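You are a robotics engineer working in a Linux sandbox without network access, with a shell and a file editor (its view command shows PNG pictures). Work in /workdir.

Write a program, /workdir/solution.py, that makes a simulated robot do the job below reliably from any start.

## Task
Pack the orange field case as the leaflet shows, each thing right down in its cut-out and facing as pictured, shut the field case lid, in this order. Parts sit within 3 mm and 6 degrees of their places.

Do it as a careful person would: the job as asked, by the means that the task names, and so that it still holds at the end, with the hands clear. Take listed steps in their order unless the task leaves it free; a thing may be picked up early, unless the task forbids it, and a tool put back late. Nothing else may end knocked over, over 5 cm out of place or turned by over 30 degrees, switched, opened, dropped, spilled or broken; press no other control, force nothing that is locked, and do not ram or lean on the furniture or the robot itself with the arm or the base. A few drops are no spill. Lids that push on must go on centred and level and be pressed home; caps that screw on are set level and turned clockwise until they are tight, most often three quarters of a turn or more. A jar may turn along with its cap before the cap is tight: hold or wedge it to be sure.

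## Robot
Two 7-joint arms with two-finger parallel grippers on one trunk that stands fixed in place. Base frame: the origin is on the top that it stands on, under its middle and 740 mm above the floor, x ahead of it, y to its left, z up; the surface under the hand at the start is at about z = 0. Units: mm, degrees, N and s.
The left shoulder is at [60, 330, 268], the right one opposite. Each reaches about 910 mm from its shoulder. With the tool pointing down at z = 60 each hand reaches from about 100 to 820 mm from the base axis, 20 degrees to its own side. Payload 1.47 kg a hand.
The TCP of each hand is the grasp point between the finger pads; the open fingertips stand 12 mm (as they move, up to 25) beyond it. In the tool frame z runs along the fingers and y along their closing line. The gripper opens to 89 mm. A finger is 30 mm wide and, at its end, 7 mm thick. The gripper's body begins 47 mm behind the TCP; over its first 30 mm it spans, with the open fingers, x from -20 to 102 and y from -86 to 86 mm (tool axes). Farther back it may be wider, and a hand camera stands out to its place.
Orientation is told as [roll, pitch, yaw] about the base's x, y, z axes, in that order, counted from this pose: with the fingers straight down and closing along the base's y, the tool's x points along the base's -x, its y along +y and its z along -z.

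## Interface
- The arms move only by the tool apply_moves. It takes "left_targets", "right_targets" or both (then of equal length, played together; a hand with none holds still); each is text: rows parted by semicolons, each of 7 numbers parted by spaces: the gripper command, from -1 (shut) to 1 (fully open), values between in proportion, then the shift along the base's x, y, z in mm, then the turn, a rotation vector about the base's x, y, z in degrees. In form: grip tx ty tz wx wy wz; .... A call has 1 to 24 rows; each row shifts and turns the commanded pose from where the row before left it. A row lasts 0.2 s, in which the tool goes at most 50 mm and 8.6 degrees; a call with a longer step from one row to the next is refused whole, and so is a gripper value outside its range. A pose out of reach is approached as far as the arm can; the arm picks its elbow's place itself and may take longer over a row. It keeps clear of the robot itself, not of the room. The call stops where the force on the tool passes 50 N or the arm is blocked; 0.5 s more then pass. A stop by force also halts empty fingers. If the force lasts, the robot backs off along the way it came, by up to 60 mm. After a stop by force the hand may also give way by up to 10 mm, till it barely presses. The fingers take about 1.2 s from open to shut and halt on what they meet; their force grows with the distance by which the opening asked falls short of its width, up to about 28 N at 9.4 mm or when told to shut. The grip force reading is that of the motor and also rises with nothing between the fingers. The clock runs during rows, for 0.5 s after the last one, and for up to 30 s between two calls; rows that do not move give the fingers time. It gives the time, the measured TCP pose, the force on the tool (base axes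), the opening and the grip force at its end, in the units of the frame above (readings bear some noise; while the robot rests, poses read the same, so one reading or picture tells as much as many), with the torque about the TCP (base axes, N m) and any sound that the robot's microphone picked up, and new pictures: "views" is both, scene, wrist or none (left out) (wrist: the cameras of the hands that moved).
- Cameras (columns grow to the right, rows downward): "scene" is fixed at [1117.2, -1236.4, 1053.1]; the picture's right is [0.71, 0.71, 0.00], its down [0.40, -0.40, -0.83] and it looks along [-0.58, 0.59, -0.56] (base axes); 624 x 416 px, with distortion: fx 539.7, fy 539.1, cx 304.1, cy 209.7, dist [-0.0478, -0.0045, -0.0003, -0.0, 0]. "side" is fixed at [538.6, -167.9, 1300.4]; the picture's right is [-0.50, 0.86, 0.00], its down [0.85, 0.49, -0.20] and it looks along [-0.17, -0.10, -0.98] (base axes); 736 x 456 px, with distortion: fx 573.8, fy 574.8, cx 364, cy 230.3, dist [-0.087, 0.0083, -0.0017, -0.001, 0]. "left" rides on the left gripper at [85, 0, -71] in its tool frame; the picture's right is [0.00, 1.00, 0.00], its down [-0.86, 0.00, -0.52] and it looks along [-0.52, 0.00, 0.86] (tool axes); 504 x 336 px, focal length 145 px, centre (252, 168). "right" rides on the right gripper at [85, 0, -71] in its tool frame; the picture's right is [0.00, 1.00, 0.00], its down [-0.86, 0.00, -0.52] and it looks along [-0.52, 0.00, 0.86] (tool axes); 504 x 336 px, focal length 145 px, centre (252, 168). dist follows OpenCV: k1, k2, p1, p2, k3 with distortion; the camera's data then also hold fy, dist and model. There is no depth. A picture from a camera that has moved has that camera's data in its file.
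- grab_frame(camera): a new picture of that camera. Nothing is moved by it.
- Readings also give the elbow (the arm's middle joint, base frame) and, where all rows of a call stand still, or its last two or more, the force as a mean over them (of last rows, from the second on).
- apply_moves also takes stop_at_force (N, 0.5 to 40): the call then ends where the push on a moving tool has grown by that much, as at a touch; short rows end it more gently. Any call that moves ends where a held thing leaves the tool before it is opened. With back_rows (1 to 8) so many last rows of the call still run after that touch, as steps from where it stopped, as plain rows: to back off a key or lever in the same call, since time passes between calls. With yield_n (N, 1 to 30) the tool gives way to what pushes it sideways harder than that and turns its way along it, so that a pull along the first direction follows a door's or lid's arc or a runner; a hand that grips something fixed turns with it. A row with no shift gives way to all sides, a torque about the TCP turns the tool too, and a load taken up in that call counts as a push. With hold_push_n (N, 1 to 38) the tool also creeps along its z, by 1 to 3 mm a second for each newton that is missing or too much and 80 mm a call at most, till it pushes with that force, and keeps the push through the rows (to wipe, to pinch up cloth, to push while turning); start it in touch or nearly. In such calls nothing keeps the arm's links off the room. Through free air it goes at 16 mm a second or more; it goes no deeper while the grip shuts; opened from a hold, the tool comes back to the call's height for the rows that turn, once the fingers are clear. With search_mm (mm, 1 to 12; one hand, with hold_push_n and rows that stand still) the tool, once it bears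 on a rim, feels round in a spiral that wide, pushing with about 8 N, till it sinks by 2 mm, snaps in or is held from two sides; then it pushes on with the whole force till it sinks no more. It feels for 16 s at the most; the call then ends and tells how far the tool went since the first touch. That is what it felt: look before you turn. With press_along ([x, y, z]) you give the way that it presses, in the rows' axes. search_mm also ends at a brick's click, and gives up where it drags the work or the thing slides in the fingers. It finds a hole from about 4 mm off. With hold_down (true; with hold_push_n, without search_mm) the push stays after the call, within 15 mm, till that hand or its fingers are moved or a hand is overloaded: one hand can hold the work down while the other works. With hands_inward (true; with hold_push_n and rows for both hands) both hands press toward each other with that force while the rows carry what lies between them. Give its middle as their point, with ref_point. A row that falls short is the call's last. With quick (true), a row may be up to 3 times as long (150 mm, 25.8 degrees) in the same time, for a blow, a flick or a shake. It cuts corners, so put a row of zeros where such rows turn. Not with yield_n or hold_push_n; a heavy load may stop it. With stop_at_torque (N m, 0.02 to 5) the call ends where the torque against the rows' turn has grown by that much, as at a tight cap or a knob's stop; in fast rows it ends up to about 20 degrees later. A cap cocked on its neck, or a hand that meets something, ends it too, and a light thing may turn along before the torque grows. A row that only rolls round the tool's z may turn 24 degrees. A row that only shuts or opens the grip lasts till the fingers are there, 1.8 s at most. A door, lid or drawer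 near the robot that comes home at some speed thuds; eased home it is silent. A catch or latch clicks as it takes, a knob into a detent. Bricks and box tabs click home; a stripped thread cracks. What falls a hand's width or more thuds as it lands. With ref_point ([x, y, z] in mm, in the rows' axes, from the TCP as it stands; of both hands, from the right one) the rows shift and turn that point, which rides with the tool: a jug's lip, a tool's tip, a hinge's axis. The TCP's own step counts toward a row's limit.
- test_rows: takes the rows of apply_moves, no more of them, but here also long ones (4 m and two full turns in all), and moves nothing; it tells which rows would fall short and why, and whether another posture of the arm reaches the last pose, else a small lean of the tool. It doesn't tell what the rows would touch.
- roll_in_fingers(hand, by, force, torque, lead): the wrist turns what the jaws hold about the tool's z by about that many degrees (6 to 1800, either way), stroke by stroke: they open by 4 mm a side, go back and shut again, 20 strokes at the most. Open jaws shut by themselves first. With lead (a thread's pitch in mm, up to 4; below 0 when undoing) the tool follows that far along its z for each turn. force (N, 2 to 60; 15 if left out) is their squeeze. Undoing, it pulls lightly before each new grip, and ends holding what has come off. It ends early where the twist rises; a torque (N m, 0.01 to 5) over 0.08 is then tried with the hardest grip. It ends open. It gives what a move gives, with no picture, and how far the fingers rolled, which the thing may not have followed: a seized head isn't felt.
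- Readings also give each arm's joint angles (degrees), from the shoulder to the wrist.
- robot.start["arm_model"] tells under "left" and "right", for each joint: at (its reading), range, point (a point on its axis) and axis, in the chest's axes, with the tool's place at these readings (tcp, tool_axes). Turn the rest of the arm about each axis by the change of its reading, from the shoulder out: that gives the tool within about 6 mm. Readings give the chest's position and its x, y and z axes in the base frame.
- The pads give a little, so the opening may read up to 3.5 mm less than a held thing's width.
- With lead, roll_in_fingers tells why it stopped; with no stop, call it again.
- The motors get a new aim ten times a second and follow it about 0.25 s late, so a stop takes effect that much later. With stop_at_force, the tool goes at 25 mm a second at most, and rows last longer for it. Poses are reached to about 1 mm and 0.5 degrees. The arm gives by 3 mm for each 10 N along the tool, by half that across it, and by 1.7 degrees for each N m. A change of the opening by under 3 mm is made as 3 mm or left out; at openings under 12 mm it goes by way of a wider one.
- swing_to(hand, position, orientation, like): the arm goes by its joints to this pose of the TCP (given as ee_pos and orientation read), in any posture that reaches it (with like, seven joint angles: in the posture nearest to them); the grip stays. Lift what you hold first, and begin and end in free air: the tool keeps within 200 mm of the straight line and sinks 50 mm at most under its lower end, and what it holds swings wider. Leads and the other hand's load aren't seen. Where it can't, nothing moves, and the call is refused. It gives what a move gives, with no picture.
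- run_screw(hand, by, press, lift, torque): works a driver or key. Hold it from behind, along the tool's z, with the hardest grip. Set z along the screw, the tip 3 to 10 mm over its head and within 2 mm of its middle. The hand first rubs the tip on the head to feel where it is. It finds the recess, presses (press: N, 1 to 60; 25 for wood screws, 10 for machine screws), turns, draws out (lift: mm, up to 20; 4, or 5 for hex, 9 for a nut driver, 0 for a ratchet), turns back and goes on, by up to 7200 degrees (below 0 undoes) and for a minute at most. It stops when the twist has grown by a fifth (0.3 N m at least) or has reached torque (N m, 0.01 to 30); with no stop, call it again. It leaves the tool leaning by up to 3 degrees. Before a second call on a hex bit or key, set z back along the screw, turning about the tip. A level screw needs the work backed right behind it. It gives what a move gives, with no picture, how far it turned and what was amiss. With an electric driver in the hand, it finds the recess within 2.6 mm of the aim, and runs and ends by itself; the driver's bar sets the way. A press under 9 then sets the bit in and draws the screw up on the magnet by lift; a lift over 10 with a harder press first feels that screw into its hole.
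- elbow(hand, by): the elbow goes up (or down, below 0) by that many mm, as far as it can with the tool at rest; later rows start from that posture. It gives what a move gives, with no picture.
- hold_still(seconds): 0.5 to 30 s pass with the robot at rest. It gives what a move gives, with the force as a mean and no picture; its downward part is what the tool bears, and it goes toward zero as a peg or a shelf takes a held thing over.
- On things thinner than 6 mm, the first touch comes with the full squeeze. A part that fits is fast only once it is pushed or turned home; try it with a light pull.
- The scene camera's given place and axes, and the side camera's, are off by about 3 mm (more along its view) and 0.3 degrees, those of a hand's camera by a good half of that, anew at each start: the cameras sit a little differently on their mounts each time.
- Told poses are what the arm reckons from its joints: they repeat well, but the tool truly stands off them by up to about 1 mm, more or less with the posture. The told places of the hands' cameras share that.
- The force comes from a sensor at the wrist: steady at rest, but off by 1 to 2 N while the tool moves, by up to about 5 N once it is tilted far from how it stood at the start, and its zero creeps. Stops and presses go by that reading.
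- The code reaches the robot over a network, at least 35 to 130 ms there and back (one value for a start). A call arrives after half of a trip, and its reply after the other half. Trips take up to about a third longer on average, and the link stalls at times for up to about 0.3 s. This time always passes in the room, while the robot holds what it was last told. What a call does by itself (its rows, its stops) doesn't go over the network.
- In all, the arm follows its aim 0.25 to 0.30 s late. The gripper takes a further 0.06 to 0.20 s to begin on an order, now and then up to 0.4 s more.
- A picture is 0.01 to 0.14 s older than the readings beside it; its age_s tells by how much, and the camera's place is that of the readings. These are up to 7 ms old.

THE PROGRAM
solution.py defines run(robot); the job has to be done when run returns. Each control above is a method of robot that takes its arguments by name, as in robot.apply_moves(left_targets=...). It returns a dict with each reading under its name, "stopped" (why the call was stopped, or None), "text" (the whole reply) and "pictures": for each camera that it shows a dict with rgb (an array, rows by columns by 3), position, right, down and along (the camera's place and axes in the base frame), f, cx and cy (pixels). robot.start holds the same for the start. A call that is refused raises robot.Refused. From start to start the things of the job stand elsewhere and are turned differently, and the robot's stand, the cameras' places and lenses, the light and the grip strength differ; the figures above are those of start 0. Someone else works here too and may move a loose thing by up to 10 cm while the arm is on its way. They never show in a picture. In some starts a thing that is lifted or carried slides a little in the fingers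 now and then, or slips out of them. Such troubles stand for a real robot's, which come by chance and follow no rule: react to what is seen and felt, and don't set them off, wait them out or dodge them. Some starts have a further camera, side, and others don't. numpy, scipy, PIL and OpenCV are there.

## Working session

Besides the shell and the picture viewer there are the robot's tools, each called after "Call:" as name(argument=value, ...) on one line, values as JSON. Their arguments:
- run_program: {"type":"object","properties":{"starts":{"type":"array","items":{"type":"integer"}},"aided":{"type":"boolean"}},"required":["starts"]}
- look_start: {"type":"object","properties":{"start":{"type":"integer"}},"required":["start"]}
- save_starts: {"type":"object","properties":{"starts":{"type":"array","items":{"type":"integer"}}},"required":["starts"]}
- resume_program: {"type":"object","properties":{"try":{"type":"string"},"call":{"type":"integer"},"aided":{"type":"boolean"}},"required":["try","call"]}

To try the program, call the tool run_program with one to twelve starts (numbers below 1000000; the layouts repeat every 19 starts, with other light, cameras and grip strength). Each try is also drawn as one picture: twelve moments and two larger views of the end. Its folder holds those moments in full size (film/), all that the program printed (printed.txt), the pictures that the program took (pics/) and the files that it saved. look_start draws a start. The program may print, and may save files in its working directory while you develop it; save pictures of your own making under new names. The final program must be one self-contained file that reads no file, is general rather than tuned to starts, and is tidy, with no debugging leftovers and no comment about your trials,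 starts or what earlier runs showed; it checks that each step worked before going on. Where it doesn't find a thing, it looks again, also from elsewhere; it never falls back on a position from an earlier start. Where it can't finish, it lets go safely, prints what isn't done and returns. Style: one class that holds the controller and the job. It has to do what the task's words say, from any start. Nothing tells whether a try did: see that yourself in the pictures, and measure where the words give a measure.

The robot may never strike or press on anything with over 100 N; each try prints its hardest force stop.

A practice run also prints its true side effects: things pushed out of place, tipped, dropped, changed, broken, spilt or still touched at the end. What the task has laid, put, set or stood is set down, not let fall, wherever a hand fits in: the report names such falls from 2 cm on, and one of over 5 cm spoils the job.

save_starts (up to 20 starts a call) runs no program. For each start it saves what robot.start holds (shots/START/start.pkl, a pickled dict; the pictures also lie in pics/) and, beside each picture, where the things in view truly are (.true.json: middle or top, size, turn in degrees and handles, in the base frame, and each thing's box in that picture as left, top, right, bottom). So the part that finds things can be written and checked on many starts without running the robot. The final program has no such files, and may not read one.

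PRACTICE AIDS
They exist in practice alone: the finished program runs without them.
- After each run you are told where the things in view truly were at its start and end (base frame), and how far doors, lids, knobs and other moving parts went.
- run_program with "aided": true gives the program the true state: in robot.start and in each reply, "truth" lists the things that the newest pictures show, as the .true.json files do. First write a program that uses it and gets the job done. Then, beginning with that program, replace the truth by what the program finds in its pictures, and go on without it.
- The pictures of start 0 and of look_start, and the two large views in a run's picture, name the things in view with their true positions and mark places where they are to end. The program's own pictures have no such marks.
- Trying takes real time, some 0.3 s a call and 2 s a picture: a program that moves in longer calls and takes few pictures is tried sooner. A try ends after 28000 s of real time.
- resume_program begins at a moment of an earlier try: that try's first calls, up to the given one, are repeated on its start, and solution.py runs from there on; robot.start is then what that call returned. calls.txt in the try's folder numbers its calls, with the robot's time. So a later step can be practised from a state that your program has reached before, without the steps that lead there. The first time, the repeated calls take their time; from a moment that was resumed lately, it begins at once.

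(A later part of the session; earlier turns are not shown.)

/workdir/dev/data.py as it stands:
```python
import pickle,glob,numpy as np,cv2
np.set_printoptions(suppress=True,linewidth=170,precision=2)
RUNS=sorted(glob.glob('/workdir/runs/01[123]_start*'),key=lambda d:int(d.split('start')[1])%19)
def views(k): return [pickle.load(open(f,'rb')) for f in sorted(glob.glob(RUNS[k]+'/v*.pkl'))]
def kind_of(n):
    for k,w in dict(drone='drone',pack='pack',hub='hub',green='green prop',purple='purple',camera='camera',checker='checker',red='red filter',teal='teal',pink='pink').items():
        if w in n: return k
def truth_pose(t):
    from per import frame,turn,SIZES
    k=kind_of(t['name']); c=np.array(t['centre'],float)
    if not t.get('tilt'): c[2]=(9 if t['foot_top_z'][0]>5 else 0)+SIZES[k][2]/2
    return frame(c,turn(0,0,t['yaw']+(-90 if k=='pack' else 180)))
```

```bash
cd /workdir; cat src/3_see.py
```

```text
    # ---- Pictures

    def make_view(self, picture, tool, opening):
        left, _, right = np.linalg.svd(np.c_[picture['right'], picture['down'], picture['along']])
        view = Record(rgb=picture['rgb'].astype(np.float32), camera=frame(picture['position'], left @ right), tool=tool,
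                      focal=picture['f'], centre=np.array([picture['cx'], picture['cy']]) - .5, opening=opening, shares=None, kind=None)
        self.mask_gripper(view)
        return view

    def mask_gripper(self, view):
        tip, half = fingertip(view.opening), view.opening / 2
        view.free = np.zeros(view.rgb.shape[:2], np.float32)
        view.free[2:round(view.centre[1] + .7 * view.focal), 2:-2] = 1
        finger = np.r_[lattice([-16, 16], [half - .5, half + 9], [tip + 1, tip - 35]), lattice([-16, 16], [half + 20], [tip - 30]),
                       lattice([-17, 17], [half, half + 44], [-50])]
        for side in (-1, 1):
            hull = cv2.convexHull(self.project(view, carry(view.tool, finger * (1, side, 1))).astype(np.float32))
            cv2.fillConvexPoly(view.free, np.round(hull).astype(np.int32), 0)
        view.free = cv2.erode(view.free, np.ones((3, 3)))

    def eye(self, view):
        return (view.camera @ self.mount)[:3, 3]

    def project(self, view, points, mount=None):
        camera = view.camera @ (self.mount if mount is None else mount)
        local = (points - camera[:3, 3]) @ camera[:3, :3]
        pixels = view.centre + view.focal * local[..., :2] / np.maximum(local[..., 2:], 1e-3)
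        return np.clip(pixels, 0, np.subtract(view.free.shape[::-1], 1))

    def visible(self, view, points, solids):
        """Which points the picture shows, past the gripper and the solids."""
        eye = self.eye(view)
        clear = sample(view.free, self.project(view, points)) > .99
        for pose, half in solids:
            start, way = (eye - pose[:3, 3]) @ pose[:3, :3], (points[clear] - eye) @ pose[:3, :3] + 1e-9
            near, far = (-half * np.sign(way) - start) / way, (half * np.sign(way) - start) / way
            clear[clear] = np.maximum(near.max(-1), 0) > np.minimum(far.min(-1), 1)
        return clear

    def classify(self, view):
        """For each colour, the chance that a pixel is of it."""
        rgb = cv2.GaussianBlur(view.rgb, (0, 0), .6) / self.white / 255
        hue, saturation, value = np.moveaxis(cv2.cvtColor(rgb, cv2.COLOR_RGB2HSV), -1, 0)
        hue_noise, saturation_noise = 2.5 + .4 / (saturation * value + .005), .02 + .008 / (value + .02)

        def likelihood(middle, spread, pale, rich, dark, bright):
            misfit = (np.maximum(abs((hue - middle + 180) % 360 - 180) - spread, 0) / hue_noise) ** 2
            misfit += ((saturation - np.clip(saturation, pale, rich)) / saturation_noise) ** 2
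            misfit += ((np.minimum(value, 1) - np.clip(value, dark, bright)) / .05) ** 2
            return (1 + misfit / 4) ** -3

        likelihoods = {name: np.max([likelihood(*shade) for shade in shades], 0) for name, shades in COLOURS.items()}
        total = sum(likelihoods.values()) + .1
        return {name: np.float16(np.minimum(part / total / .8, 1)) for name, part in likelihoods.items()}

    def evidence(self, view, kind):
        """How much each pixel speaks for each colour of the thing, and last for its walls: one map below the other."""
        if view.kind != kind:
            view.shares = view.shares or self.classify(view)
            model = self.models[kind]
            body = walls = np.float32(view.shares[model.colour])
            if model.colour == 'white':
                walls = np.minimum(body + view.shares['grey'], 1)
                self.blank_floors(view, kind, [body, walls])
            text = cv2.morphologyEx(body, cv2.MORPH_CLOSE, np.ones((11, 11)))
            maps = [body] + [text if name == 'text' else np.maximum(view.shares[name], .85 * body) for name in model.palette[1:]]
            maps = 1.6 * np.float32(maps + [walls]) - .6
            maps[-1] *= np.where(maps[-1] > 0, .6 + .8 * model.walls, .05 + model.walls)
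            view.kind, view.evidence = kind, np.concatenate(maps * view.free)
        return view.evidence

    def blank_floors(self, view, kind, images):
        """Takes the pale floors of the other things' cut-outs out of the reckoning."""
        floors = np.zeros(view.free.shape, np.uint8)
        for slot, (other, *_) in enumerate(LEAFLET):
            if other != kind:
                half = self.models[other].half
                corners = carry(self.place(slot), lattice([-half[0], half[0]], [-half[1], half[1]], [FOAM - FLOOR - half[2]]))
                cv2.fillConvexPoly(floors, cv2.convexHull(np.int32(self.project(view, corners).round())), 1)
        for image in images:
            image[floors > 0] = np.minimum(image[floors > 0], .375)

    def edge_matches(self, view, image, points, normals, reach, signed=False):
        """The strongest edge across each outline point: its pixel, the way across it and its strength."""
        pixels = self.project(view, points)
        way = unit(self.project(view, points + normals[1]) - pixels)[:, ::-1] * (1, -1)
        way *= np.sign(((self.project(view, points + normals[0]) - pixels) * way).sum(1))[:, None]
        steps = np.arange(-reach - 1.5, reach + 1.6, .5)
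        line, aside = pixels[:, None] + way[:, None] * steps[:, None], (way[:, ::-1] * (1, -1))[:, None]
        profile = sum(sample(image, line + k * aside, cv2.INTER_CUBIC) for k in (-1, 0, 1)) / 3
        slope = profile[:, 4:] - profile[:, :-4]
        slope = slope if signed else np.linalg.norm(slope, axis=-1)
        before, here, after, steps = slope[:, :-2], slope[:, 1:-1], slope[:, 2:], steps[3:-3]
        crests = here * (here >= before) * (here >= after)
        best = np.arange(len(points)), (crests * np.exp(-.125 * (steps / reach) ** 2)).argmax(1)
        shift = .25 * (before - after)[best] / np.minimum((before - 2 * here + after)[best], -1e-6)
        return pixels + way * (steps[best[1]] + np.clip(shift, -.25, .25))[:, None], way, crests[best]

    # ---- Finding the case

    def spot_case(self, view):
        """Searches the picture for a grey tray with an orange rim; gives the score and the pose."""
        cell, reach = 3., np.arange(-62, 63)
        columns = np.arange(-700, 300, cell)
        ground = lattice(np.arange(60, 800, cell), columns, [FOAM]).reshape(-1, len(columns), 3)
        pixels = self.project(view, ground)
        rgb, free = sample(view.rgb, pixels), sample(view.free, pixels)
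        red, green, _ = np.moveaxis(rgb + 4, -1, 0)
        orange = cv2.GaussianBlur(np.clip(3 * (red - green) / (red + green) - .45, 0, .5) * free, (0, 0), 1)
        grey = np.clip(1.5 - 5 * np.ptp(rgb, axis=-1) / (rgb.max(-1) + 60), 0, 1) * free
        best = -1, None
        for yaw in range(-44, 45, 2):
            local = abs(lattice(reach, reach, [0]) @ turn(0, 0, yaw) * cell)[:, :2].reshape(len(reach), -1, 2)
            edge = (local - np.divide(TRAY, 2)).max(-1)
            ring, inside, outside = (np.float32(mask / mask.sum()) for mask in (abs(edge - 2.5) < 2.5, edge < -4, abs(edge - 15) < 6))
            score = 3 * cv2.filter2D(orange, -1, ring - inside) + cv2.filter2D(grey, -1, inside - outside)
            index = np.unravel_index(score.argmax(), score.shape)
            if score[index] > best[0]:
                best = score[index], frame((*ground[index][:2], 0), turn(0, 0, yaw))
        return best

    def rim_matches(self, view, reach):
        local, normals, slots = self.case_edges()
        points, out = carry(self.case, local), aim(self.case, normals)
        directions, tray = (out, np.cross(out, (0, 0, 1))), slots < 0
        orange = self.edge_matches(view, view.rgb[..., 0] - .5 * view.rgb[..., 1], points, directions, reach, True)
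        bright = self.edge_matches(view, view.rgb.mean(-1), points, directions, reach, True)
        seen, way = np.where(tray[:, None], orange[0], bright[0]), orange[1]
        wall, breadth = (((self.project(view, points + step) - self.project(view, points)) * way).sum(1)
                         for step in ((0, 0, FLOOR - FOAM), 5 * out))
        solids = self.thing_solids(margin=3) + self.case_solids()[2:]
        if self.held:
            solids.append((view.tool @ self.held.pose, self.models[self.held.thing.kind].half + 5))
        shown = self.visible(view, points + (0, 0, .5), solids) & (breadth > 1.2)
        usable = np.where(tray, orange[2] > 15, (bright[2] > 7) & (wall < -3.5) & (reach < 3.5)) & shown
        return local[usable], seen[usable], way[usable], tray[usable], shown[tray].sum()

    def fit_case(self, views, reaches, calibrate=False):
        """Fits the case to its rims, and with it the camera's mount if asked; gives the share of the tray's rim that fits."""
        def misfits(x):
            case = self.case @ nudge([x[0], x[1], 0, 0, 0, x[2]])
            mount = self.mount @ nudge(x[5:11]) if calibrate else self.mount
            shifts = x[11:].reshape(-1, 3) if calibrate else np.zeros(len(views))
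            rows = [((self.project(view, carry(case, local) + shift, mount) - seen) * way).sum(1) + np.where(tray, x[3], x[4])
                    for view, shift, (local, seen, way, tray, _) in zip(views, shifts, matches)]
            return np.concatenate(rows + [x[:3] * .01, x[3:5] * 2, x[5:11] * .05, x[11:] * 1.5])

        for reach in reaches:
            matches = [self.rim_matches(view, reach) for view in views]
            fit = least_squares(misfits, np.zeros(11 + 3 * len(views) if calibrate else 5), loss='soft_l1', f_scale=reach / 8, max_nfev=15)
            self.case = self.case @ nudge([*fit.x[:2], 0, 0, 0, fit.x[2]])
            if calibrate:
                self.mount = self.mount @ nudge(fit.x[5:11])
        tray = np.concatenate([match[3] for match in matches])
        return (abs(fit.fun[:len(tray)][tray]) < .5).sum() / max(sum(match[4] for match in matches), 20)

    def balance_white(self, views):
        """Takes the grey floor of the drone's cut-out for white."""
        floor = carry(self.place(0), lattice(np.linspace(-40, 40, 9), np.linspace(-20, 8, 5), [-19]))
        rgb = np.concatenate([sample(view.rgb, self.project(view, floor))[self.visible(view, floor, [])] for view in views])
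        rgb = rgb[rgb[:, 1] >= np.median(rgb[:, 1])] + 1
        self.white = np.clip(np.median(rgb / rgb[:, 1:2], 0), .85, 1.15).astype(np.float32)
        for view in views:
            view.shares = view.kind = None

    # ---- Finding the things

    def match(self, kind, poses, views, solids, thin=1, walls=1.):
        """How well the pictures bear out poses (groups by members): the evidence and the most that it could be."""
        model = self.models[kind]
        points, normals, areas, colours = (a[::thin] for a in (model.points, model.normals, model.areas, model.colours))
        upward = poses[:, 0, 2, :3] @ normals.T > .5
        areas, colours = areas * np.where(upward, 1, walls), np.where(upward, colours, len(model.palette))
        evidence, most = np.zeros((2,) + poses.shape[:2])
        for view in views:
            eyes = ((self.eye(view) - poses[..., :3, 3])[..., None, :] @ poses[..., :3, :3])[..., 0, :]
            shown = (((eyes[:, :1] - points) * normals).sum(-1) > -15) & self.visible(view, carry(poses[:, 0], points), solids)
            used = shown.any(0)
            if used.any():
                facing = np.maximum(eyes @ normals[used].T - (points * normals)[used].sum(1), 0)
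                squared = (eyes ** 2).sum(-1)[..., None] - 2 * eyes @ points[used].T + (points[used] ** 2).sum(1)
                weights = (shown * areas)[:, None, used] * facing / (squared * np.sqrt(squared))
                pixels = self.project(view, carry(poses, points[used]))
                pixels[..., 1] += colours[:, None, used] * len(view.free)
                evidence += (weights * sample(self.evidence(view, kind), pixels)).sum(-1)
                most += weights.sum(-1)
        return evidence, most

    def climb(self, kind, poses, views, solids, spread, rounds, axes=np.eye(3)):
        """Improves the poses by random search, dropping the poorer ones round by round, and gives the best."""
        for k in range(rounds):
            members = int(np.clip(500 / len(poses), 20, 120))
            changes = self.random.normal(size=(len(poses), members, 6)) * np.multiply(spread, .75 ** k) @ np.kron(np.eye(2), axes.T)
            changes[:, 0] = 0
            scores = self.match(kind, moved(poses[:, None], changes), views, solids, 3 if len(poses) > 5 else 1)[0]
            elite = np.argsort(-scores)[:, :members // 10]
            poses = moved(poses, np.take_along_axis(changes, elite[..., None], 1).mean(1))
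            if k and len(poses) > 1:
                scores = self.match(kind, poses[:, None], views, solids)[0][:, 0]
                poses = poses[np.argsort(-scores)[:int(.6 * len(poses))]]
        return poses[0]

    def agreement(self, kind, pose, views, solids):
        """The share of the thing's visible skin that has the right colour, and that skin's mean area in a picture (mm2)."""
        evidence, most = (value.item() for value in self.match(kind, pose[None, None], views, solids, walls=0))
        nearness = sum(1 / ((self.eye(view) - pose[:3, 3]) ** 2).sum() for view in views)
        return (evidence / max(most, 1e-9) + .6) / 1.6, most / max(nearness, 1e-9)

    def height(self, kind, pose):
        """From the thing's middle down to its lowest point."""
        model, up = self.models[kind], abs(pose[..., 2, :3])
        if model.round:
            return model.half[0] * np.hypot(up[..., 0], up[..., 1]) + model.half[2] * up[..., 2]
        return up @ model.half

    def ground(self, points):
        """The height of what lies under each point: foam, board or table."""
        tops = (self.case, (105, 150)), (self.board, (140, 390))
        return np.select([(abs((points - pose[:3, 3]) @ pose[:3, :2]) < half).all(-1) for pose, half in tops], [FOAM, BOARD])

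    def resting_poses(self, kind, place):
        model = self.models[kind]
        poses = np.array([frame(place, turn(0, 0, yaw) @ axes) for k, axes in enumerate(model.rests) if k in (0, 1, 3)
                          for yaw in range(0, 360 // len(model.equals) if k == 0 else 180, 20)])
        poses[:, 2, 3] = self.ground(place) + self.height(kind, poses)
        return poses

    def seeds(self, kind, views, around, radius):
        """Yields the places where the thing's colour shows from all sides, the likeliest first."""
        model, cell = self.models[kind], 5.
        xs, ys = (np.arange(max(middle - radius, low), min(middle + radius, high), cell)
                  for middle, low, high in zip(around, self.board[:2, 3] - (230, 520), self.board[:2, 3] + (215, 520)))
        points = lattice(xs, ys, [15] if model.walls else np.unique(2 * model.half)).reshape(len(xs), len(ys), -1, 3)
        points[..., 2] += self.ground(points)
        votes, weights = np.zeros((2,) + points.shape[:-1], np.float32)
        for view in views:
            image = cv2.morphologyEx(self.evidence(view, kind)[:len(view.free)], cv2.MORPH_CLOSE, np.ones((7, 7)))
            weight = self.visible(view, points, self.case_solids()[:3]) * 200 ** 2 / ((points - self.eye(view)) ** 2).sum(-1)
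            votes += weight * (sample(image, self.project(view, points)) + .6)
            weights += weight
        near, wide = (cv2.GaussianBlur(votes / (weights + .4), (0, 0), sigma).reshape(votes.shape) for sigma in (1.4, 8))
        votes = near - wide * (0 if model.walls else 1.5)
        votes[(self.gaps(points, self.thing_solids()) < 6) | (self.gaps(points, self.room_solids()) < 12)] = 0
        while votes.max() > .2:
            place = points[np.unravel_index(votes.argmax(), votes.shape)]
            votes[np.linalg.norm(points[..., :2] - place[:2], axis=-1) < 25 + .3 * model.half[0]] = 0
            yield place

    def halo(self, kind, pose, views):
        """The share of the thing's colour in what lies around it."""
        corners, inside, around = carry(pose, lattice(*[(-half - 1, half + 1) for half in self.models[kind].half])), 0., 1e-9
        for view in views:
            hull = cv2.convexHull(np.float32(self.project(view, corners)))[:, 0]
            border = np.concatenate([np.linspace(a, b, int(np.linalg.norm(b - a) / 2) + 1, False) for a, b in zip(hull, np.roll(hull, 1, 0))])
            pixels = np.clip(border + 3 * unit(border - hull.mean(0)), 0, np.subtract(view.free.shape[::-1], 1))
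            inside += (sample(self.evidence(view, kind), pixels) > .1).sum()
            around += sample(view.free, pixels).sum()
        return inside / around

    def occluders(self, place, but=(), margin=2.):
        return [solid for solid in self.case_solids() + self.thing_solids(but, margin) if self.gaps(place, [solid]) < 130]

    def search(self, kind, views, around, radius):
        """The best pose for a thing of this kind that isn't known yet, or None."""
        model, best = self.models[kind], (20, None)
        self.dbg = []
        for _, seed in zip(range(5), self.seeds(kind, views, around, radius)):
            solids = self.occluders(seed, margin=4)
            near = sorted((view for view in views if self.visible(view, seed[None], self.case_solids())[0]),
                          key=lambda view: np.linalg.norm(self.eye(view) - seed))[:4]
            pose = self.climb(kind, self.resting_poses(kind, seed), near, solids, (.3 * model.half[0] + 3,) * 2 + (3, 4, 4, 9), 10)
            share, area = self.agreement(kind, pose, near, solids)
            share -= 1.5 * self.halo(kind, pose, near) if model.colour == 'white' else 0
            self.dbg.append((kind, seed, share, area, pose))
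            if (share - .55) * area > best[0]:
                best = (share - .55) * area, pose
            if share > .72 and model.colour != 'white':
                break
        return best[1]

    def mark_score(self, kind, pose, views, solids):
        """Above zero if the marks show where the pose has them, below if they are missing, zero if that side isn't seen."""
        model, score = self.models[kind], 0.
        face, pattern = carry(pose, model.face), model.pattern - model.pattern.mean()
        for view in views:
            slant = unit(self.eye(view) - face.mean((0, 1))) @ pose[:3, 2]
            if slant > .25 and self.visible(view, face[3:-3:3, 3:-3:3], solids).mean() > .75:
                patch = np.log(sample(view.rgb, self.project(view, face)).min(-1) + 10)
                likeness = cv2.matchTemplate(patch, pattern, cv2.TM_CCOEFF_NORMED)
                contrast = cv2.matchTemplate(patch, pattern, cv2.TM_CCORR) / (pattern ** 2).sum()
                score += min(2 * slant - .3, 1) * (np.minimum(likeness, contrast / .3).max() - .4)
        return score

    def fit_top(self, kind, pose, views, solids, freedom, reaches=(2.5, 1.5)):
        """Fits the outlines on the thing's top, changing the pose in its own frame as freely as told.

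        Gives the pose and the share of the outlines that fit."""
        local, normals, marked = self.models[kind].edges

        def misfits(x):
            rows = [((self.project(view, carry(pose @ nudge(x[:6] * freedom), local[used])) - seen) * way).sum(1) + x[6 + marked[used]]
                    for view, (used, seen, way, _) in zip(views, matches)]
            return np.concatenate(rows + [x[:6] * .3, x[6:] * 2])

        for reach in reaches:
            points, out, matches = carry(pose, local), aim(pose, normals), []
            for view in views:
                seen, way, strength = self.edge_matches(view, view.rgb, points, (out, np.cross(out, pose[:3, 2])), reach)
                shown = self.visible(view, points, solids) & (unit(self.eye(view) - points) @ pose[:3, 2] > .3)
                used = shown & (strength > 25)
                matches.append((used, seen[used], way[used], shown.sum()))
            fit = least_squares(misfits, np.zeros(8), loss='soft_l1', f_scale=reach / 8, max_nfev=15)
            pose = pose @ nudge(fit.x[:6] * freedom)
        self.dbg_fit = fit, matches
        return pose, (abs(fit.fun[:-8]) < .7).sum() / max(sum(match[3] for match in matches), 12)

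    def levelled(self, kind, pose):
        """The same pose resting flat on the table, the board, the foam or a cut-out's floor; None if it leans."""
        model, up = self.models[kind], pose[2, :3]
        axis = unit(up * (1, 1, 0)) if model.round and abs(up[2]) < .7 else np.eye(3)[abs(up).argmax()] * np.sign(up)
        lean = np.cross(pose[:3, :3] @ axis, (0, 0, 1))
        flat = moved(pose, [0, 0, 0, *np.degrees(np.arcsin(np.linalg.norm(lean))) * unit(lean)])
        levels = np.array([0, BOARD, FLOOR, FOAM]) + self.height(kind, flat)
        flat[2, 3] = levels[abs(levels - pose[2, 3]).argmin()]
        change, ground = difference(flat, pose), self.ground(carry(flat, .9 * model.points))
        even = np.ptp(ground) == 0 and ground[0] < FOAM
        return flat if abs(change[2]) < 4.5 and np.linalg.norm(change[3:]) < (15 if even else 10 if model.round else 4.5) else None

    def fit_flat(self, kind, pose, views, solids):
        """Fits a pose that keeps its height and its lean."""
        pose = self.climb(kind, pose[None], views, solids, (1.5, 1.5, 0, 0, 0, 2.5), 6)
        return self.fit_top(kind, pose, views, solids, np.array([3., 3, 0, 0, 0, 3]))[0] if pose[2, 2] > .9 else pose

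    def measure(self, thing, views):
        """Settles the thing's pose from near pictures; tells whether it is there and whether the way it faces is certain."""
        kind, model, solids = thing.kind, self.models[thing.kind], self.occluders(thing.pose[:3, 3], [thing])
        pose = self.climb(kind, np.r_[[thing.pose] * 4, self.resting_poses(kind, thing.pose[:3, 3])], views, solids, (4, 4, 3, 5, 5, 7), 12)
        poses = [pose @ frame((0, 0, (model.marks[-1][3] - model.half[2]) * (axes[2, 2] < 0)), axes) for axes in model.lookalikes]
        scores = [self.mark_score(kind, pose, views, solids) for pose in poses]
        pose = poses[np.argmax(scores)]
        rivals = [score for other, score in zip(poses, scores)
                  if other[:3, 2] @ pose[:3, 2] < 0 or (pose[2, 2] > .7 and not self.same_way(kind, pose, other, 60))]
        pose = self.climb(kind, pose[None], views, solids, (1.5, 1.5, 1.5, 2.5, 2.5, 2.5), 6)
        if pose[2, 2] > .7 and not model.round:
            pose = self.fit_top(kind, pose, views, solids, np.full(6, 3.))[0]
        self.dbg_free = pose
        flat = self.levelled(kind, pose)
        if flat is not None:
            pose = self.fit_flat(kind, flat, views, solids)
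        share, area = self.agreement(kind, pose, views, solids)
        self.dbg = share, area, max(scores) - max(rivals), flat is not None, max(scores)
        if share < .55 or area < 100:
            return False, False
        thing.pose = pose
        return True, max(scores) - max(rivals) > .2

    def same_way(self, kind, pose, other, degrees):
        return any(np.linalg.norm(difference(pose @ frame(axes=axes), other)[3:]) < degrees for axes in self.models[kind].equals)

    @staticmethod
    def gaps(points, solids, most=150.):
        """The distance from each point to the nearest solid, below zero inside one."""
        gap = np.full(points.shape[:-1], most)
        for pose, half in solids:
            near = (abs(points - pose[:3, 3]) < abs(pose[:3, :3]) @ half + most).all(-1)
            beyond = abs((points[near] - pose[:3, 3]) @ pose[:3, :3]) - half
            gap[near] = np.minimum(gap[near], np.linalg.norm(np.maximum(beyond, 0), axis=-1) + np.minimum(beyond.max(-1), 0))
        return gap
```

```bash
cd /workdir; cat src/5_look.py src/7_job.py src/8_debug.py src/9_tail.py
```

```text
    # ---- Looking

    def look(self):
        reply = self.robot.grab_frame(camera='right')
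        self.now.update(reply)
        return self.make_view(reply['pictures']['right'], self.pose(), self.now['right_gripper_width'])

    def look_from(self, places):
        """Pictures from those of the places (x, y, height, yaw in the board's frame) that can be reached."""
        return [self.look() for x, y, height, yaw in places if self.try_travel('right', self.board @ tool_pose((x, y, height), (0, 0, yaw)))]

    def find_case(self):
        """Finds the case from above, then measures it and the camera's mount from nearer."""
        for shift in ((0, 0, 0), (-60, 120, 0), (40, -120, 0)):
            self.swing('right', tool_pose(np.add(PARKED['right'], shift)))
            view = self.look()
            score, self.case = self.spot_case(view)
            if score > .7:
                self.fit_case([view], (4, 2))
                self.board = self.case if self.board is None else self.board
                offset = np.r_[(self.case - self.board)[:2, 3], 0, 0]
                views = self.look_from(CASE_VIEWS + offset)
                if self.fit_case([view] + views, (10, 5, 3, 2, 1.5), calibrate=True) > .5:
                    return views
        raise Setback('the open case is not to be seen')

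    def loose(self):
        return [thing for thing in self.things if thing.slot is None and not (self.held and self.held.thing is thing)]

    def update_things(self, views, around=None, radius=700.):
        """Forgets the loose things that aren't where they were, and searches for the missing ones."""
        for thing in self.loose():
            if thing.pose is not None and (around is None or np.linalg.norm(thing.pose[:2, 3] - around) < radius):
                share, area = self.agreement(thing.kind, thing.pose, views, self.occluders(thing.pose[:3, 3], [thing]))
                if share < .5 and area > 150:
                    thing.pose = None
        for thing in sorted(self.loose(), key=lambda thing: not self.models[thing.kind].walls):
            if thing.pose is None:
                thing.pose = self.search(thing.kind, views, self.board[:2, 3] if around is None else around, radius + 120)
                thing.tried = []

    def survey(self, views=()):
        """Searches the table, from other sides too if a thing is missing."""
        for height, yaw in ((170, 180), (190, 130), (150, 230)):
            views = list(views)[-9:] + self.look_from((x, y, height, yaw) for x, y in TABLE_VIEWS)
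            self.update_things(views)
            if all(thing.pose is not None for thing in self.loose()):
                return

    def look_at(self, place, side):
        """A near picture of the place, as much from that side as the arm can."""
        spots = lattice([115, 60, 5, -50], [-125, -65, 0, 65, 125], [1])
        spots = spots[(spots[:, 0] > 30) | (spots[:, 1] == 0)]
        poses = np.array([tool_pose((*place[:2], place[2] + height), (0, 0, yaw)) @ frame(spot * (-1, -1, 0))
                          for height in (80, 120, 170) for yaw in range(45, 316, 45) for spot in spots])
        gap, joints = self.clearance('right', poses, self.tool_points('right'), self.obstacles('right'))
        eyes = carry(poses, [(85, 0, -71)])[:, 0]
        sight = np.linspace(eyes, np.broadcast_to(place + (0, 0, 20), eyes.shape), 30)
        hidden = (self.gaps(sight, self.case_solids(), 10.) < 3).any(0)
        cost = (np.linalg.norm(unit(eyes - place) - unit(np.asarray(side, float)), axis=1) + np.linalg.norm(eyes - place, axis=1) / 250
                + abs(joints[:, 6]) / 400 + hidden)
        for k in np.flatnonzero(gap > 12)[np.argsort(cost[gap > 12])][:6]:
            if self.try_travel('right', poses[k]):
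                return [self.look()]
        return []

    def inspect(self, thing):
        """Measures the thing from near by, searching for it anew if it isn't there."""
        for _ in range(4):
            if any(other.pose is None for other in self.loose()) and (thing.pose is None or not self.gave_up_search):
                self.survey()
                self.gave_up_search = any(other.pose is None for other in self.loose())
            if thing.pose is None:
                break
            place, views = thing.pose[:3, 3], []
            level = thing.pose[:3, 2] * (1, 1, 0)
            sides = [(0, .5, 1), (0, -.5, 1)] if thing.pose[2, 2] > .7 or np.linalg.norm(level) < .5 else np.outer((1, -1), unit(level)) + (0, 0, 1)
            for side in [*sides, (1, 0, 1), (-1, 0, 1)]:
                views += self.look_at(place, side)
                there, certain = self.measure(thing, views) if len(views) > 1 else (True, False)
                if certain or not there:
                    break
            if not there:
                thing.pose = None
            self.update_things(views, place[:2], 140.)
            if there and thing.pose is not None:
                return
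        raise Setback('the %s is not to be found' % thing.kind)

    # ---- Handling

    def lose_hold(self):
        thing, self.held = self.held.thing, None
        thing.pose = None
        raise Setback('the %s slipped out of the fingers' % thing.kind)

    def pick(self, step):
        thing, hand, kind = step.thing, step.hand, step.thing.kind
        thing.pose = step.start
        self.grip(hand, step.width + 12)
        self.travel(hand, drawn_back(thing.pose @ step.grasp, 45))
        if hand == 'right':
            views, solids = [self.look()], self.occluders(thing.pose[:3, 3], [thing])
            pose = self.fit_flat(kind, thing.pose, views, solids)
            if np.linalg.norm((pose - thing.pose)[:3, 3]) > 4 or self.agreement(kind, pose, views, solids)[0] < .5:
                raise Setback('the %s is no longer where it was' % kind)
        tool = thing.pose @ step.grasp
        thing.tried.append((hand, tool))
        self.settle(hand, drawn_back(tool, 45))
        if not self.feel_to(hand, tool):
            raise Setback('the fingers met something on their way to the %s' % kind)
        self.settle(hand, tool)
        self.grip(hand, 0)
        if abs(self.now[hand + '_gripper_width'] - step.width + 1) > 5:
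            self.grip(hand, step.width + 12)
            raise Setback('the fingers did not close on the %s as they should' % kind)
        slack = np.linalg.inv(self.pose(hand)) @ tool
        pitch = np.degrees(np.arctan2(slack[0, 2], slack[2, 2]))
        self.held = Record(thing=thing, hand=hand, origin=thing.pose, width=step.width,
                           pose=frame(slack[:3, 3] * (1, 0, 1), turn(0, pitch, 0)) @ np.linalg.inv(step.grasp))
        if step.slot is not None:
            self.note_hold()
        if not self.follow(hand, [raised(self.pose(hand), 45)], 15):
            raise Setback('the %s does not come free' % kind)

    def fit_held(self, view, pose, free):
        """Fits the held thing's top in the tool's frame; if not free, it keeps its depth and its pitch in the fingers."""
        freedom = np.r_[3, 3, 3 * free, 4 * free * abs(pose[1, :2]).round(), 0 if self.models[self.held.thing.kind].round else 3]
        fitted, share = self.fit_top(self.held.thing.kind, view.tool @ pose, [view], [], freedom)
        return np.linalg.inv(view.tool) @ fitted, share

    def note_hold(self):
        """Measures where the thing sits in the fingers while it still rests on what is under it."""
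        held, view = self.held, self.look()
        pose, share = self.fit_held(view, held.pose, False)
        self.log_hold('grip', view, pose, share)
        if share > .4:
            held.pose = pose
        held.seen = self.fit_held(view, held.pose, True)[0]

    def check_hold(self, view):
        """Follows the thing if it has slid in the fingers."""
        held, kind = self.held, self.held.thing.kind
        pose, share = self.fit_held(view, held.pose, False)
        self.log_hold('hover', view, pose, share)
        if share > .5 and abs(difference(pose, held.pose)).max() < .7:
            held.pose = pose
            return
        guesses = view.tool @ np.array([moved(held.pose, [0, 0, down, 0, pitch, 0]) for down in (0, 5) for pitch in (0, -10, 10)])
        rough = self.climb(kind, guesses, [view], [], (2, 0, 2, 0, 4, 0), 8, view.tool[:3, :3])
        if self.agreement(kind, rough, [view], [])[0] < .45:
            self.lose_hold()
        seen, share = max((self.fit_held(view, guess, True) for guess in (held.seen, np.linalg.inv(view.tool) @ rough)), key=lambda fit: fit[1])
        held.pose, held.seen = seen @ np.linalg.inv(held.seen) @ held.pose, seen
        self.log_hold('slid', view, held.pose, share)

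    def tool_for(self, pose, height):
        """Where the tool has to be for the held thing to be that high above the pose."""
        return raised(pose, height) @ np.linalg.inv(self.held.pose)

    def let_go(self, spare):
        held, self.held = self.held, None
        held.thing.pose = self.pose(held.hand) @ held.pose
        self.grip(held.hand, held.width + spare)
        self.follow(held.hand, [drawn_back(self.pose(held.hand), 45)], 15)

    def set_down(self, pose):
        hand = self.held.hand
        self.travel(hand, self.tool_for(pose, 45))
        self.follow(hand, [self.tool_for(pose, 20)], 15)
        self.settle(hand, self.tool_for(pose, 20))
        self.feel_to(hand, self.tool_for(pose, -8), 4., 2.)
        self.let_go(12)

    def insert(self, slot, goal):
        """Lowers the held thing into its cut-out, feeling for the rim and the floor."""
        held, depth, aside = self.held, FOAM - FLOOR, np.zeros(6)
        way = np.linalg.inv(self.place(slot)) @ goal
        self.travel('right', self.tool_for(goal, 45))
        self.feel_to('right', self.tool_for(goal, depth + 14), 4.)
        view = self.look()
        self.check_hold(view)
        self.check_case(view)
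        for _ in range(6):
            goal = moved(self.place(slot) @ way, aside)
            self.settle('right', self.tool_for(goal, depth + 4))
            idle = self.wrench()
            height = self.lower(goal)
            self.log_lower(height, idle)
            if height < depth - 6:
                self.let_go(6)
                return
            force, moment = self.wrench() - idle
            held.pose = np.linalg.inv(self.pose()) @ raised(self.pose() @ held.pose, depth - height)
            touch = self.pose()[:3, 3] + 1000 * np.cross(force, moment) / max(force @ force, 1) - goal[:3, 3]
            self.follow('right', [raised(self.pose(), 4)], 4)
            before, view = held.pose, self.look()
            self.check_case(view)
            held.pose, share = self.fit_held(view, held.pose, False)
            self.log_hold('rim', view, held.pose, share)
            if np.linalg.norm((held.pose - before)[:3, 3]) < .7:
                aside[:3] -= 1.1 * goal[:3, :2] @ unit(touch @ goal[:3, :2] / self.models[held.thing.kind].half[:2])
        self.follow('right', [raised(self.pose(), 25)], 15)
        raise Setback('the %s does not go into its cut-out' % held.thing.kind)

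    def wrench(self):
        return np.array([self.now['right_ft_force'], self.now['right_moment']])

    def lower(self, goal):
        """Lowers the held thing till it bears on something; gives its height above the goal."""
        for force in (4., 6.):
            self.send('right', [(0, 0, -1.5, 0, 0, 0)] * int(((self.pose() @ self.held.pose - goal)[2, 3] + 6) / 1.5 + 1), stop_at_force=force)
            height = (self.pose() @ self.held.pose - goal)[2, 3]
            if height < 1.5 or height > FOAM - FLOOR - 1:
                break
        return height

    def check_case(self, view):
        before = self.case
        for reaches in ((2.5, 1.5), (12, 6, 3, 2, 1.5)):
            share = self.fit_case([view], reaches)
            self.log_case(share, before)
            if share > .4:
                self.carry_packed(before)
                return
            self.case = before
        raise Setback('the case is no longer where it was')

    def carry_packed(self, before):
        for thing in self.things:
            if thing.slot is not None:
                thing.pose = self.case @ np.linalg.inv(before) @ thing.pose

    def sits(self, kind, pose, slot):
        place = self.place(slot)
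        return np.linalg.norm((pose - place)[:3, 3]) < 2.2 and self.same_way(kind, pose, place, 9 if self.models[kind].round else 4)

    def seen_seated(self, thing, slot, views):
        """Whether the pictures show the thing down in its cut-out, the right way round."""
        kind, place = thing.kind, self.place(slot)
        solids = self.occluders(place[:3, 3], [thing], 0.)
        pose, share = self.fit_top(kind, place, views, solids, np.array([3., 3, 0, 0, 0, 3]))
        marks = max(self.mark_score(kind, pose @ frame(axes=axes), views, solids) for axes in self.models[kind].equals)
        self.log_seat(pose, place, share, marks)
        return share > .45 and marks > .1 and self.sits(kind, pose, slot) and self.agreement(kind, pose, views, solids)[0] > .5

    def transfer(self, step):
        if step.hand == 'left':
            self.park('right')
        self.pick(step)
        if step.slot is None:
            self.set_down(step.goal)
        else:
            self.insert(step.slot, step.goal)
        step.thing.tried = []
        if step.hand == 'left':
            self.park('left')

    def recover(self):
        """Puts back what is held, and frees the hands."""
        if self.held:
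            hand, origin = self.held.hand, self.held.origin
            try:
                self.set_down(origin)
            except Setback:
                if self.held:
                    self.feel_to(hand, raised(self.pose(hand), -self.pose(hand)[2, 3]), 4., 2.)
                    self.let_go(12)
        for hand in ('left', 'right'):
            if self.pose(hand)[2, 3] < 150:
                self.feel_to(hand, raised(drawn_back(self.pose(hand), 30), 20), 15.)
        self.grip('right', 89)
        self.try_travel('left', tool_pose(PARKED['left']))

    # ---- The job

    def pack(self, slot):
        """Brings a thing into this cut-out, by way of new grasps if need be."""
        kind, place = LEAFLET[slot][0], self.place(slot)[:3, 3]
        for _ in range(16):
            thing = min((thing for thing in self.loose() if thing.kind == kind),
                        key=lambda thing: -1 if thing.pose is None else np.linalg.norm(thing.pose[:3, 3] - place))
            try:
                self.grip('right', 89)
                self.inspect(thing)
                seated = self.sits(kind, thing.pose, slot)
                if not seated:
                    step = self.plan(thing, slot) or self.make_room(thing)
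                    self.log_step(step)
                    self.transfer(step)
                    seated = step.slot is not None and self.seen_seated(thing, slot, [self.look()])
                if seated:
                    thing.slot, thing.pose = slot, self.place(slot)
                    return
            except Setback as setback:
                print('Trying again, as', setback)
                self.recover()
        raise Setback('the %s could not be packed' % kind)

    def tab_pose(self, angle, lean, deep, forward):
        """The tool's pose on the lid's tab; deep and forward tell where on the pads the tab lies."""
        tab = carry(frame(HINGE, turn(0, -angle, 0)), [(225.5, 0, 16)])[0]
        return self.case @ tool_pose(tab, (0, -lean, 180)) @ frame((15 - forward, 0, deep - fingertip(48)))

    def swing_lid(self, angles, hold):
        """Carries the tab along its arc, giving way to what pulls along the lid or its hinge."""
        idle, give = self.wrench()[0], np.zeros(6)
        self.grip('right', 0)
        if abs(self.now['right_gripper_width'] - 48) > 5:
            raise Setback("the fingers did not close on the lid's tab")
        for angle in angles:
            goal = moved(self.tab_pose(angle, *hold), give)
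            if not (self.follow('right', [goal], 12) if angle > 4 else self.feel_to('right', goal, 16., 2.)):
                break
            across = self.case[:3, :3] @ turn(0, -angle, 0)[:, 2]
            force = self.wrench()[0] - idle
            give[:3] += .15 * (force - across * (force @ across))
            self.log_lid(angle, force, give)
        return idle

    def shut_lid(self):
        upper, lower = (20, 5, 15), (12, 7, 7)
        self.grip('right', 72)
        self.travel('right', drawn_back(self.tab_pose(LID_OPEN, *upper), 40))
        if not self.feel_to('right', self.tab_pose(LID_OPEN, *upper), 4.):
            raise Setback("the fingers met something on their way to the lid's tab")
        self.settle('right', self.tab_pose(LID_OPEN, *upper))
        self.swing_lid((96, 90, 84), upper)
        self.grip('right', 70)
        self.follow('right', [self.tab_pose(84, *lower)], 12)
        idle = self.swing_lid([*range(78, 0, -6), 3, -1.5], lower)
        clicked = 'click' in str(self.now['heard'])
        self.log_lid(0, self.wrench()[0] - idle, self.now['heard'])
        self.grip('right', 70)
        self.follow('right', [drawn_back(self.pose(), 80)], 20)

    def run(self):
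        self.gave_up_search = False
        self.swing('left', tool_pose(PARKED['left']))
        views = self.find_case()
        self.board = self.case
        self.balance_white(views)
        self.survey(views)
        try:
            for slot in range(len(LEAFLET)):
                self.pack(slot)
            self.shut_lid()
        except Setback as setback:
            print('Not done:', setback)

    def say(self, *a):
        print('%4.0f' % self.now['time'], *[np.round(x, 2).tolist() if isinstance(x, (np.ndarray, float, np.floating)) else x for x in a])

    def true(self, kind, near):
        word = {'green box': 'green prop', 'purple box': 'purple', 'red pot': 'red filter', 'teal pot': 'teal', 'pink pot': 'pink'}.get(kind, kind)
        T = [t for t in self.now.get('truth') or [] if word in t['name'] and 'size' in t]
        if not T: return ''
        t = min(T, key=lambda t: np.linalg.norm(np.array(t['centre']) - near))
        return 'TRUE-EST %s y%s T%s' % (np.round(np.array(t['centre']) - near, 1).tolist(), t['yaw'], t.get('tilt'))

    def keep(self, view, tag):
        import pickle
        self.n = getattr(self, 'n', 0) + 1
        d = {k: v for k, v in vars(view).items() if k not in ('shares', 'evidence', 'free')}; d['rgb'] = view.rgb.astype(np.uint8); d['kind'] = None
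        pickle.dump(dict(view=d, tag=tag, time=self.now['time'], case=self.case, board=self.board, mount=self.mount, white=self.white, truth=self.now.get('truth'), things=[dict(vars(t)) for t in self.things],
                         held=self.held and {k: (v.kind if k == 'thing' else v) for k, v in vars(self.held).items()}, now={k: v for k, v in self.now.items() if k not in ('pictures', 'text')}), open('v%03d.pkl' % self.n, 'wb'))

    def log_hold(self, tag, view, pose, share):
        self.say(' ', tag, difference(pose, self.held.pose), share, 'w', self.now['right_gripper_width'], self.true(self.held.thing.kind, (view.tool @ pose)[:3, 3]))

    def log_case(self, share, before):
        self.say('  case', difference(self.case, before)[[0, 1, 5]], share)

    def log_lower(self, height, idle):
        self.say('  lower', height, self.wrench() - idle, 'J', np.round(self.now['right_joint angles']).astype(int).tolist())

    def log_seat(self, pose, place, share, marks):
        self.say('  seat', difference(pose, place)[[0, 1, 5]], share, marks)

    def log_step(self, step):
        self.say('STEP', step.thing.kind, step.hand, 'w', step.width, 'from', (step.start - self.board)[:3, 3].round(), step.start[2, :3], tool_angles(step.start @ step.grasp).round(), 'to',
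                 step.slot if step.slot is not None else ((step.goal - self.board)[:3, 3].round().tolist(), step.goal[2, :3].round().tolist()), tool_angles(step.goal @ step.grasp).round(), np.array(self.dbg_m, float))

    def log_lid(self, angle, force, give):
        self.say('  lid', angle, force, give if not isinstance(give, np.ndarray) else give[:3])

    _look, _measure, _send, _search = look, measure, send, search

    def look(self):
        import sys
        view = self._look(); self.keep(view, sys._getframe(1).f_code.co_name); return view

    def measure(self, thing, views):
        r = self._measure(thing, views); self.dbg_m = self.dbg
        if not all(r): self.say('  measure', thing.kind, r, np.array(self.dbg, float), 'v', self.n)
        return r

    def search(self, kind, views, around, radius):
        r = self._search(kind, views, around, radius)
        if r is None or any(t.slot is not None for t in self.things) or radius < 600: self.say('  search', kind, None if r is None else (r - self.board)[:3, 3].round(), 'v', self.n)
        return r

    def send(self, hand, rows, **options):
        r = self._send(hand, rows, **options)
        if not r and 'as much as was asked' not in self.now['stopped']: self.say('  STOP', self.now['stopped'][:150], self.pose(hand)[:3, 3].round(), np.round(self.now[hand + '_joint angles']))
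        return r


def run(robot):
    Packer(robot).run()
```

```bash
cd /workdir/dev; cat rig.py p6.py build.sh; ls /tmp/things*.pkl; ls ../runs | head -80
```

```text
import glob,time,types,sys
from data import *
from mont import mont
src=''.join(open(f).read() for f in sorted(glob.glob('/workdir/src/[0-9]_*.py')))
open('/tmp/built.py','w').write(src); sys.path.insert(0,'/tmp')
from built import *
START=pickle.load(open('/workdir/shots/0/start.pkl','rb'))
CAL=pickle.load(open('/workdir/dev/cal.pkl','rb'))
NAME={'green':'green box','purple':'purple box','red':'red pot','teal':'teal pot','pink':'pink pot'}
def kname(n):
    k=kind_of(n); return NAME.get(k,k)
def setup(k):
    s=Packer(types.SimpleNamespace(start=START)); s.case,s.mount=CAL[k]; s.board=s.case.copy(); s.dbg=[]
    V=views(k); W=[s.make_view(p,p['tool'],p['width']) for p in V]
    for p,w in zip(V,W): w.tag=p['tag']; w.truth=p['truth']
    s.balance_white(W[1:5]); s.off=s.case[:3,3]-np.round(s.case[:3,3],-1)
    return s,W
def true_of(s,W,kind,pose):
    T=[t for w in W for t in w.truth if kname(t['name'])==kind and 'size' in t]
    return min(T,key=lambda t:np.linalg.norm(np.array(t['centre'])-pose[:3,3]))
def err(s,t,kind,pose):
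    d=pose[:3,3]-s.off-t['centre']; tilt=np.degrees(np.arccos(np.clip(pose[2,2],-1,1)))
    yaw=np.degrees(np.arctan2(pose[1,0],pose[0,0]))-t['yaw']-(-90 if kind=='pack' else 180)
    per=180 if kind in('hub','green box','purple box') else 360
    yaw=0 if 'pot' in kind else (yaw+per/2)%per-per/2
    return d,tilt-t.get('tilt',0),yaw
def draw(s,v,things,sc=2):
    im=cv2.resize(255*(v.rgb/255)**.8,None,fx=sc,fy=sc,interpolation=cv2.INTER_CUBIC).clip(0,255).astype(np.uint8)
    for kind,pose in things:
        h=s.models[kind].half; C=lattice([-1,1],[-1,1],[-1,1]); uv=(s.project(v,carry(pose,C*h))+.5)*sc-.5
        for i in range(8):
            for j in range(i):
                if abs(C[i]-C[j]).sum()==2: cv2.line(im,tuple(np.round(uv[i]*16).astype(int)),tuple(np.round(uv[j]*16).astype(int)),(255,0,0) if C[i,0]+C[j,0]==2 and C[i,2]+C[j,2]==2 else (255,255,0) if C[i,2]+C[j,2]==2 else (0,255,255),1,cv2.LINE_AA,4)
    return im
PAL=dict(mat=(20,70,40),wood=(110,90,60),orange=(255,120,0),black=(0,0,0),white=(255,255,255),cream=(255,240,160),olive=(150,190,150),blue=(60,120,255),green=(0,255,0),purple=(160,0,255),yellow=(255,255,0),red=(255,0,0),teal=(0,220,220),pink=(255,130,200))
def classes(s,v):
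    e=s.evidence(v).reshape(len(COLOURS),*v.free.shape); im=np.array([PAL[c] for c in COLOURS],float)[e.argmax(0)]; im[e.max(0)<=0]=(90,90,110); return im
from rig import *
from multiprocessing import Pool
cv2.setNumThreads(1)
def job(k):
    s=Packer(types.SimpleNamespace(start=START)); s.case,s.mount=CAL[k]; s.board=s.case.copy(); o=[]
    s.now['left_ee_pos']=PARKED['left']; s.now['left_orientation']=(0,0,180); s.now['right_ee_pos']=PARKED['right']; s.now['right_orientation']=(0,0,180)
    s.things=[Record(kind=a,pose=b,slot=None,tried=[]) for a,b in pickle.load(open('/tmp/things%d.pkl'%k,'rb'))]
    for th in s.things:
        f=s.levelled(th.kind,th.pose)
        if f is not None: th.pose=f
    t0=time.time()
    for slot,(kind,*_) in enumerate(LEAFLET):
        th=min((t for t in s.loose() if t.kind==kind),key=lambda t:np.linalg.norm(t.pose[:3,3]-s.place(slot)[:3,3])); seq=[]
        for n in range(6):
            st=s.plan(th,slot)
            if not st: seq.append('NONE'); break
            a=lambda P:'%d/%d'%tuple(tool_angles(P@st.grasp)[1:].round())
            seq.append('%s%d %s>%s%s'%(st.hand[0],st.width,a(st.start),a(st.goal),'' if st.slot is not None else '@%d,%d'%tuple((st.goal-s.board)[:2,3].round()))); th.pose=st.goal
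            if st.slot is not None: break
        th.slot=slot; th.pose=s.place(slot)
        if len(seq)>1 or seq==['NONE']: o.append('   %s: %s'%(kind,'; '.join(seq)))
    return '%d cx%d %.0fs\n'%(k,s.case[0,3].round(-1),time.time()-t0)+''.join(x+'\n' for x in o)
if __name__=='__main__':
    with Pool(2) as p:
        for r in p.imap(job,eval(sys.argv[1])): print(r,end='')
cd /workdir; cat src/[0-9]_*.py > solution.py; python -m py_compile solution.py
/tmp/things0.pkl
/tmp/things1.pkl
/tmp/things10.pkl
/tmp/things11.pkl
/tmp/things12.pkl
/tmp/things13.pkl
/tmp/things14.pkl
/tmp/things15.pkl
/tmp/things16.pkl
/tmp/things17.pkl
/tmp/things18.pkl
/tmp/things2.pkl
/tmp/things3.pkl
/tmp/things4.pkl
/tmp/things5.pkl
/tmp/things6.pkl
/tmp/things7.pkl
/tmp/things8.pkl
/tmp/things9.pkl
002_start2
003_start3
004_start3
005_start2
006_start12
007_start12
008_start2
009_start2
010_start2
011_start1
011_start5
012_start117
012_start137
012_start177
012_start197
012_start217
012_start237
012_start57
012_start97
013_start257
013_start277
013_start297
013_start317
013_start337
013_start357
013_start377
013_start397
013_start417
```

```bash
cd /workdir/dev; export OMP_NUM_THREADS=1 OPENBLAS_NUM_THREADS=1; sh build.sh; time python p6.py "range(19)" 2>&1 | cut -c1-170
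```

```text
0 cx320 7s
   drone: NONE
1 cx420 14s
   hub: r36 52/97>-38/90@25,-280; r22 -52/180>38/90@25,-280; r22 0/90>0/-90
   camera: r44 0/-115>0/135@75,470; r44 -38/135>52/180@75,470; r28 0/-90>0/90
   red pot: NONE
2 cx420 16s
   hub: r36 0/94>0/90@26,-280; r36 38/90>-52/90@26,-280; r22 -52/180>38/90@26,-280; r22 0/90>0/-90
   teal pot: r28 -38/-180>52/-45@-76,470; r28 0/-120>0/-90
3 cx420 7s
   pink pot: r28 -38/87>52/-45@-75,470; r28 0/-120>0/-90
4 cx370 22s
   drone: r55 0/89>0/135@-75,-470; r55 0/135>0/135@-75,-470; r55 0/135>0/135@-75,-470; r55 0/135>0/135@-75,-470; r55 0/135>0/135@-75,-470; r55 0/135>0/135@-75,-470
5 cx320 15s
   drone: NONE
   green box: r37 38/-176>-52/180@74,330; r22 -52/90>38/-45@-76,470; r22 0/-45>0/-90
   red pot: r28 -38/-180>52/0@-76,470; r28 0/-90>0/-180
6 cx420 8s
   pack: r19 0/177>0/45@-74,-470; r19 0/-135>0/-180
   red pot: r28 -38/86>52/-45@-76,470; r28 0/-120>0/-180
7 cx420 11s
   green box: NONE
8 cx420 6s
   teal pot: r28 -38/94>52/-45@-76,470; r28 0/-120>0/-90
   pink pot: NONE
9 cx420 5s
   teal pot: r28 -38/89>52/-45@-75,470; r28 0/-120>0/-90
10 cx420 7s
   red pot: r28 -20/-94>-20/-90@-75,280; r28 0/-120>0/-180
   teal pot: NONE
11 cx420 6s
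   teal pot: NONE
12 cx320 11s
   drone: NONE
   pack: r19 0/134>0/45@26,-470; r19 0/-135>0/-180
   pack: r19 0/179>0/180@75,-230; r19 0/180>0/-180
13 cx420 12s
   pack: r19 0/163>0/-135@-75,-330; r19 0/45>0/-180
   green box: NONE
14 cx320 6s
   drone: NONE
   teal pot: r28 -38/86>52/-45@-75,470; r28 0/-90>0/-90
15 cx420 5s
   teal pot: NONE
16 cx420 8s
   camera: r44 0/176>0/-90@-75,280; r44 -38/-90>52/135@-75,280; r44 0/-45>0/-180
17 cx370 26s
   drone: r55 0/91>0/135@-77,-470; r55 0/135>0/135@-77,-470; r55 0/135>0/135@-77,-470; r55 0/135>0/135@-77,-470; r55 0/135>0/135@-77,-470; r55 0/135>0/135@-77,-470
   green box: r22 -20/-94>-20/180@-73,470; r22 0/180>0/-90
   camera: r44 0/-162>0/-90@-74,280; r44 -38/-90>52/-45@77,330; r44 0/135>0/180
   pink pot: NONE
18 cx420 4s
   red pot: NONE
real	1m50.736s
user	3m22.086s
sys	0m0.581s
```

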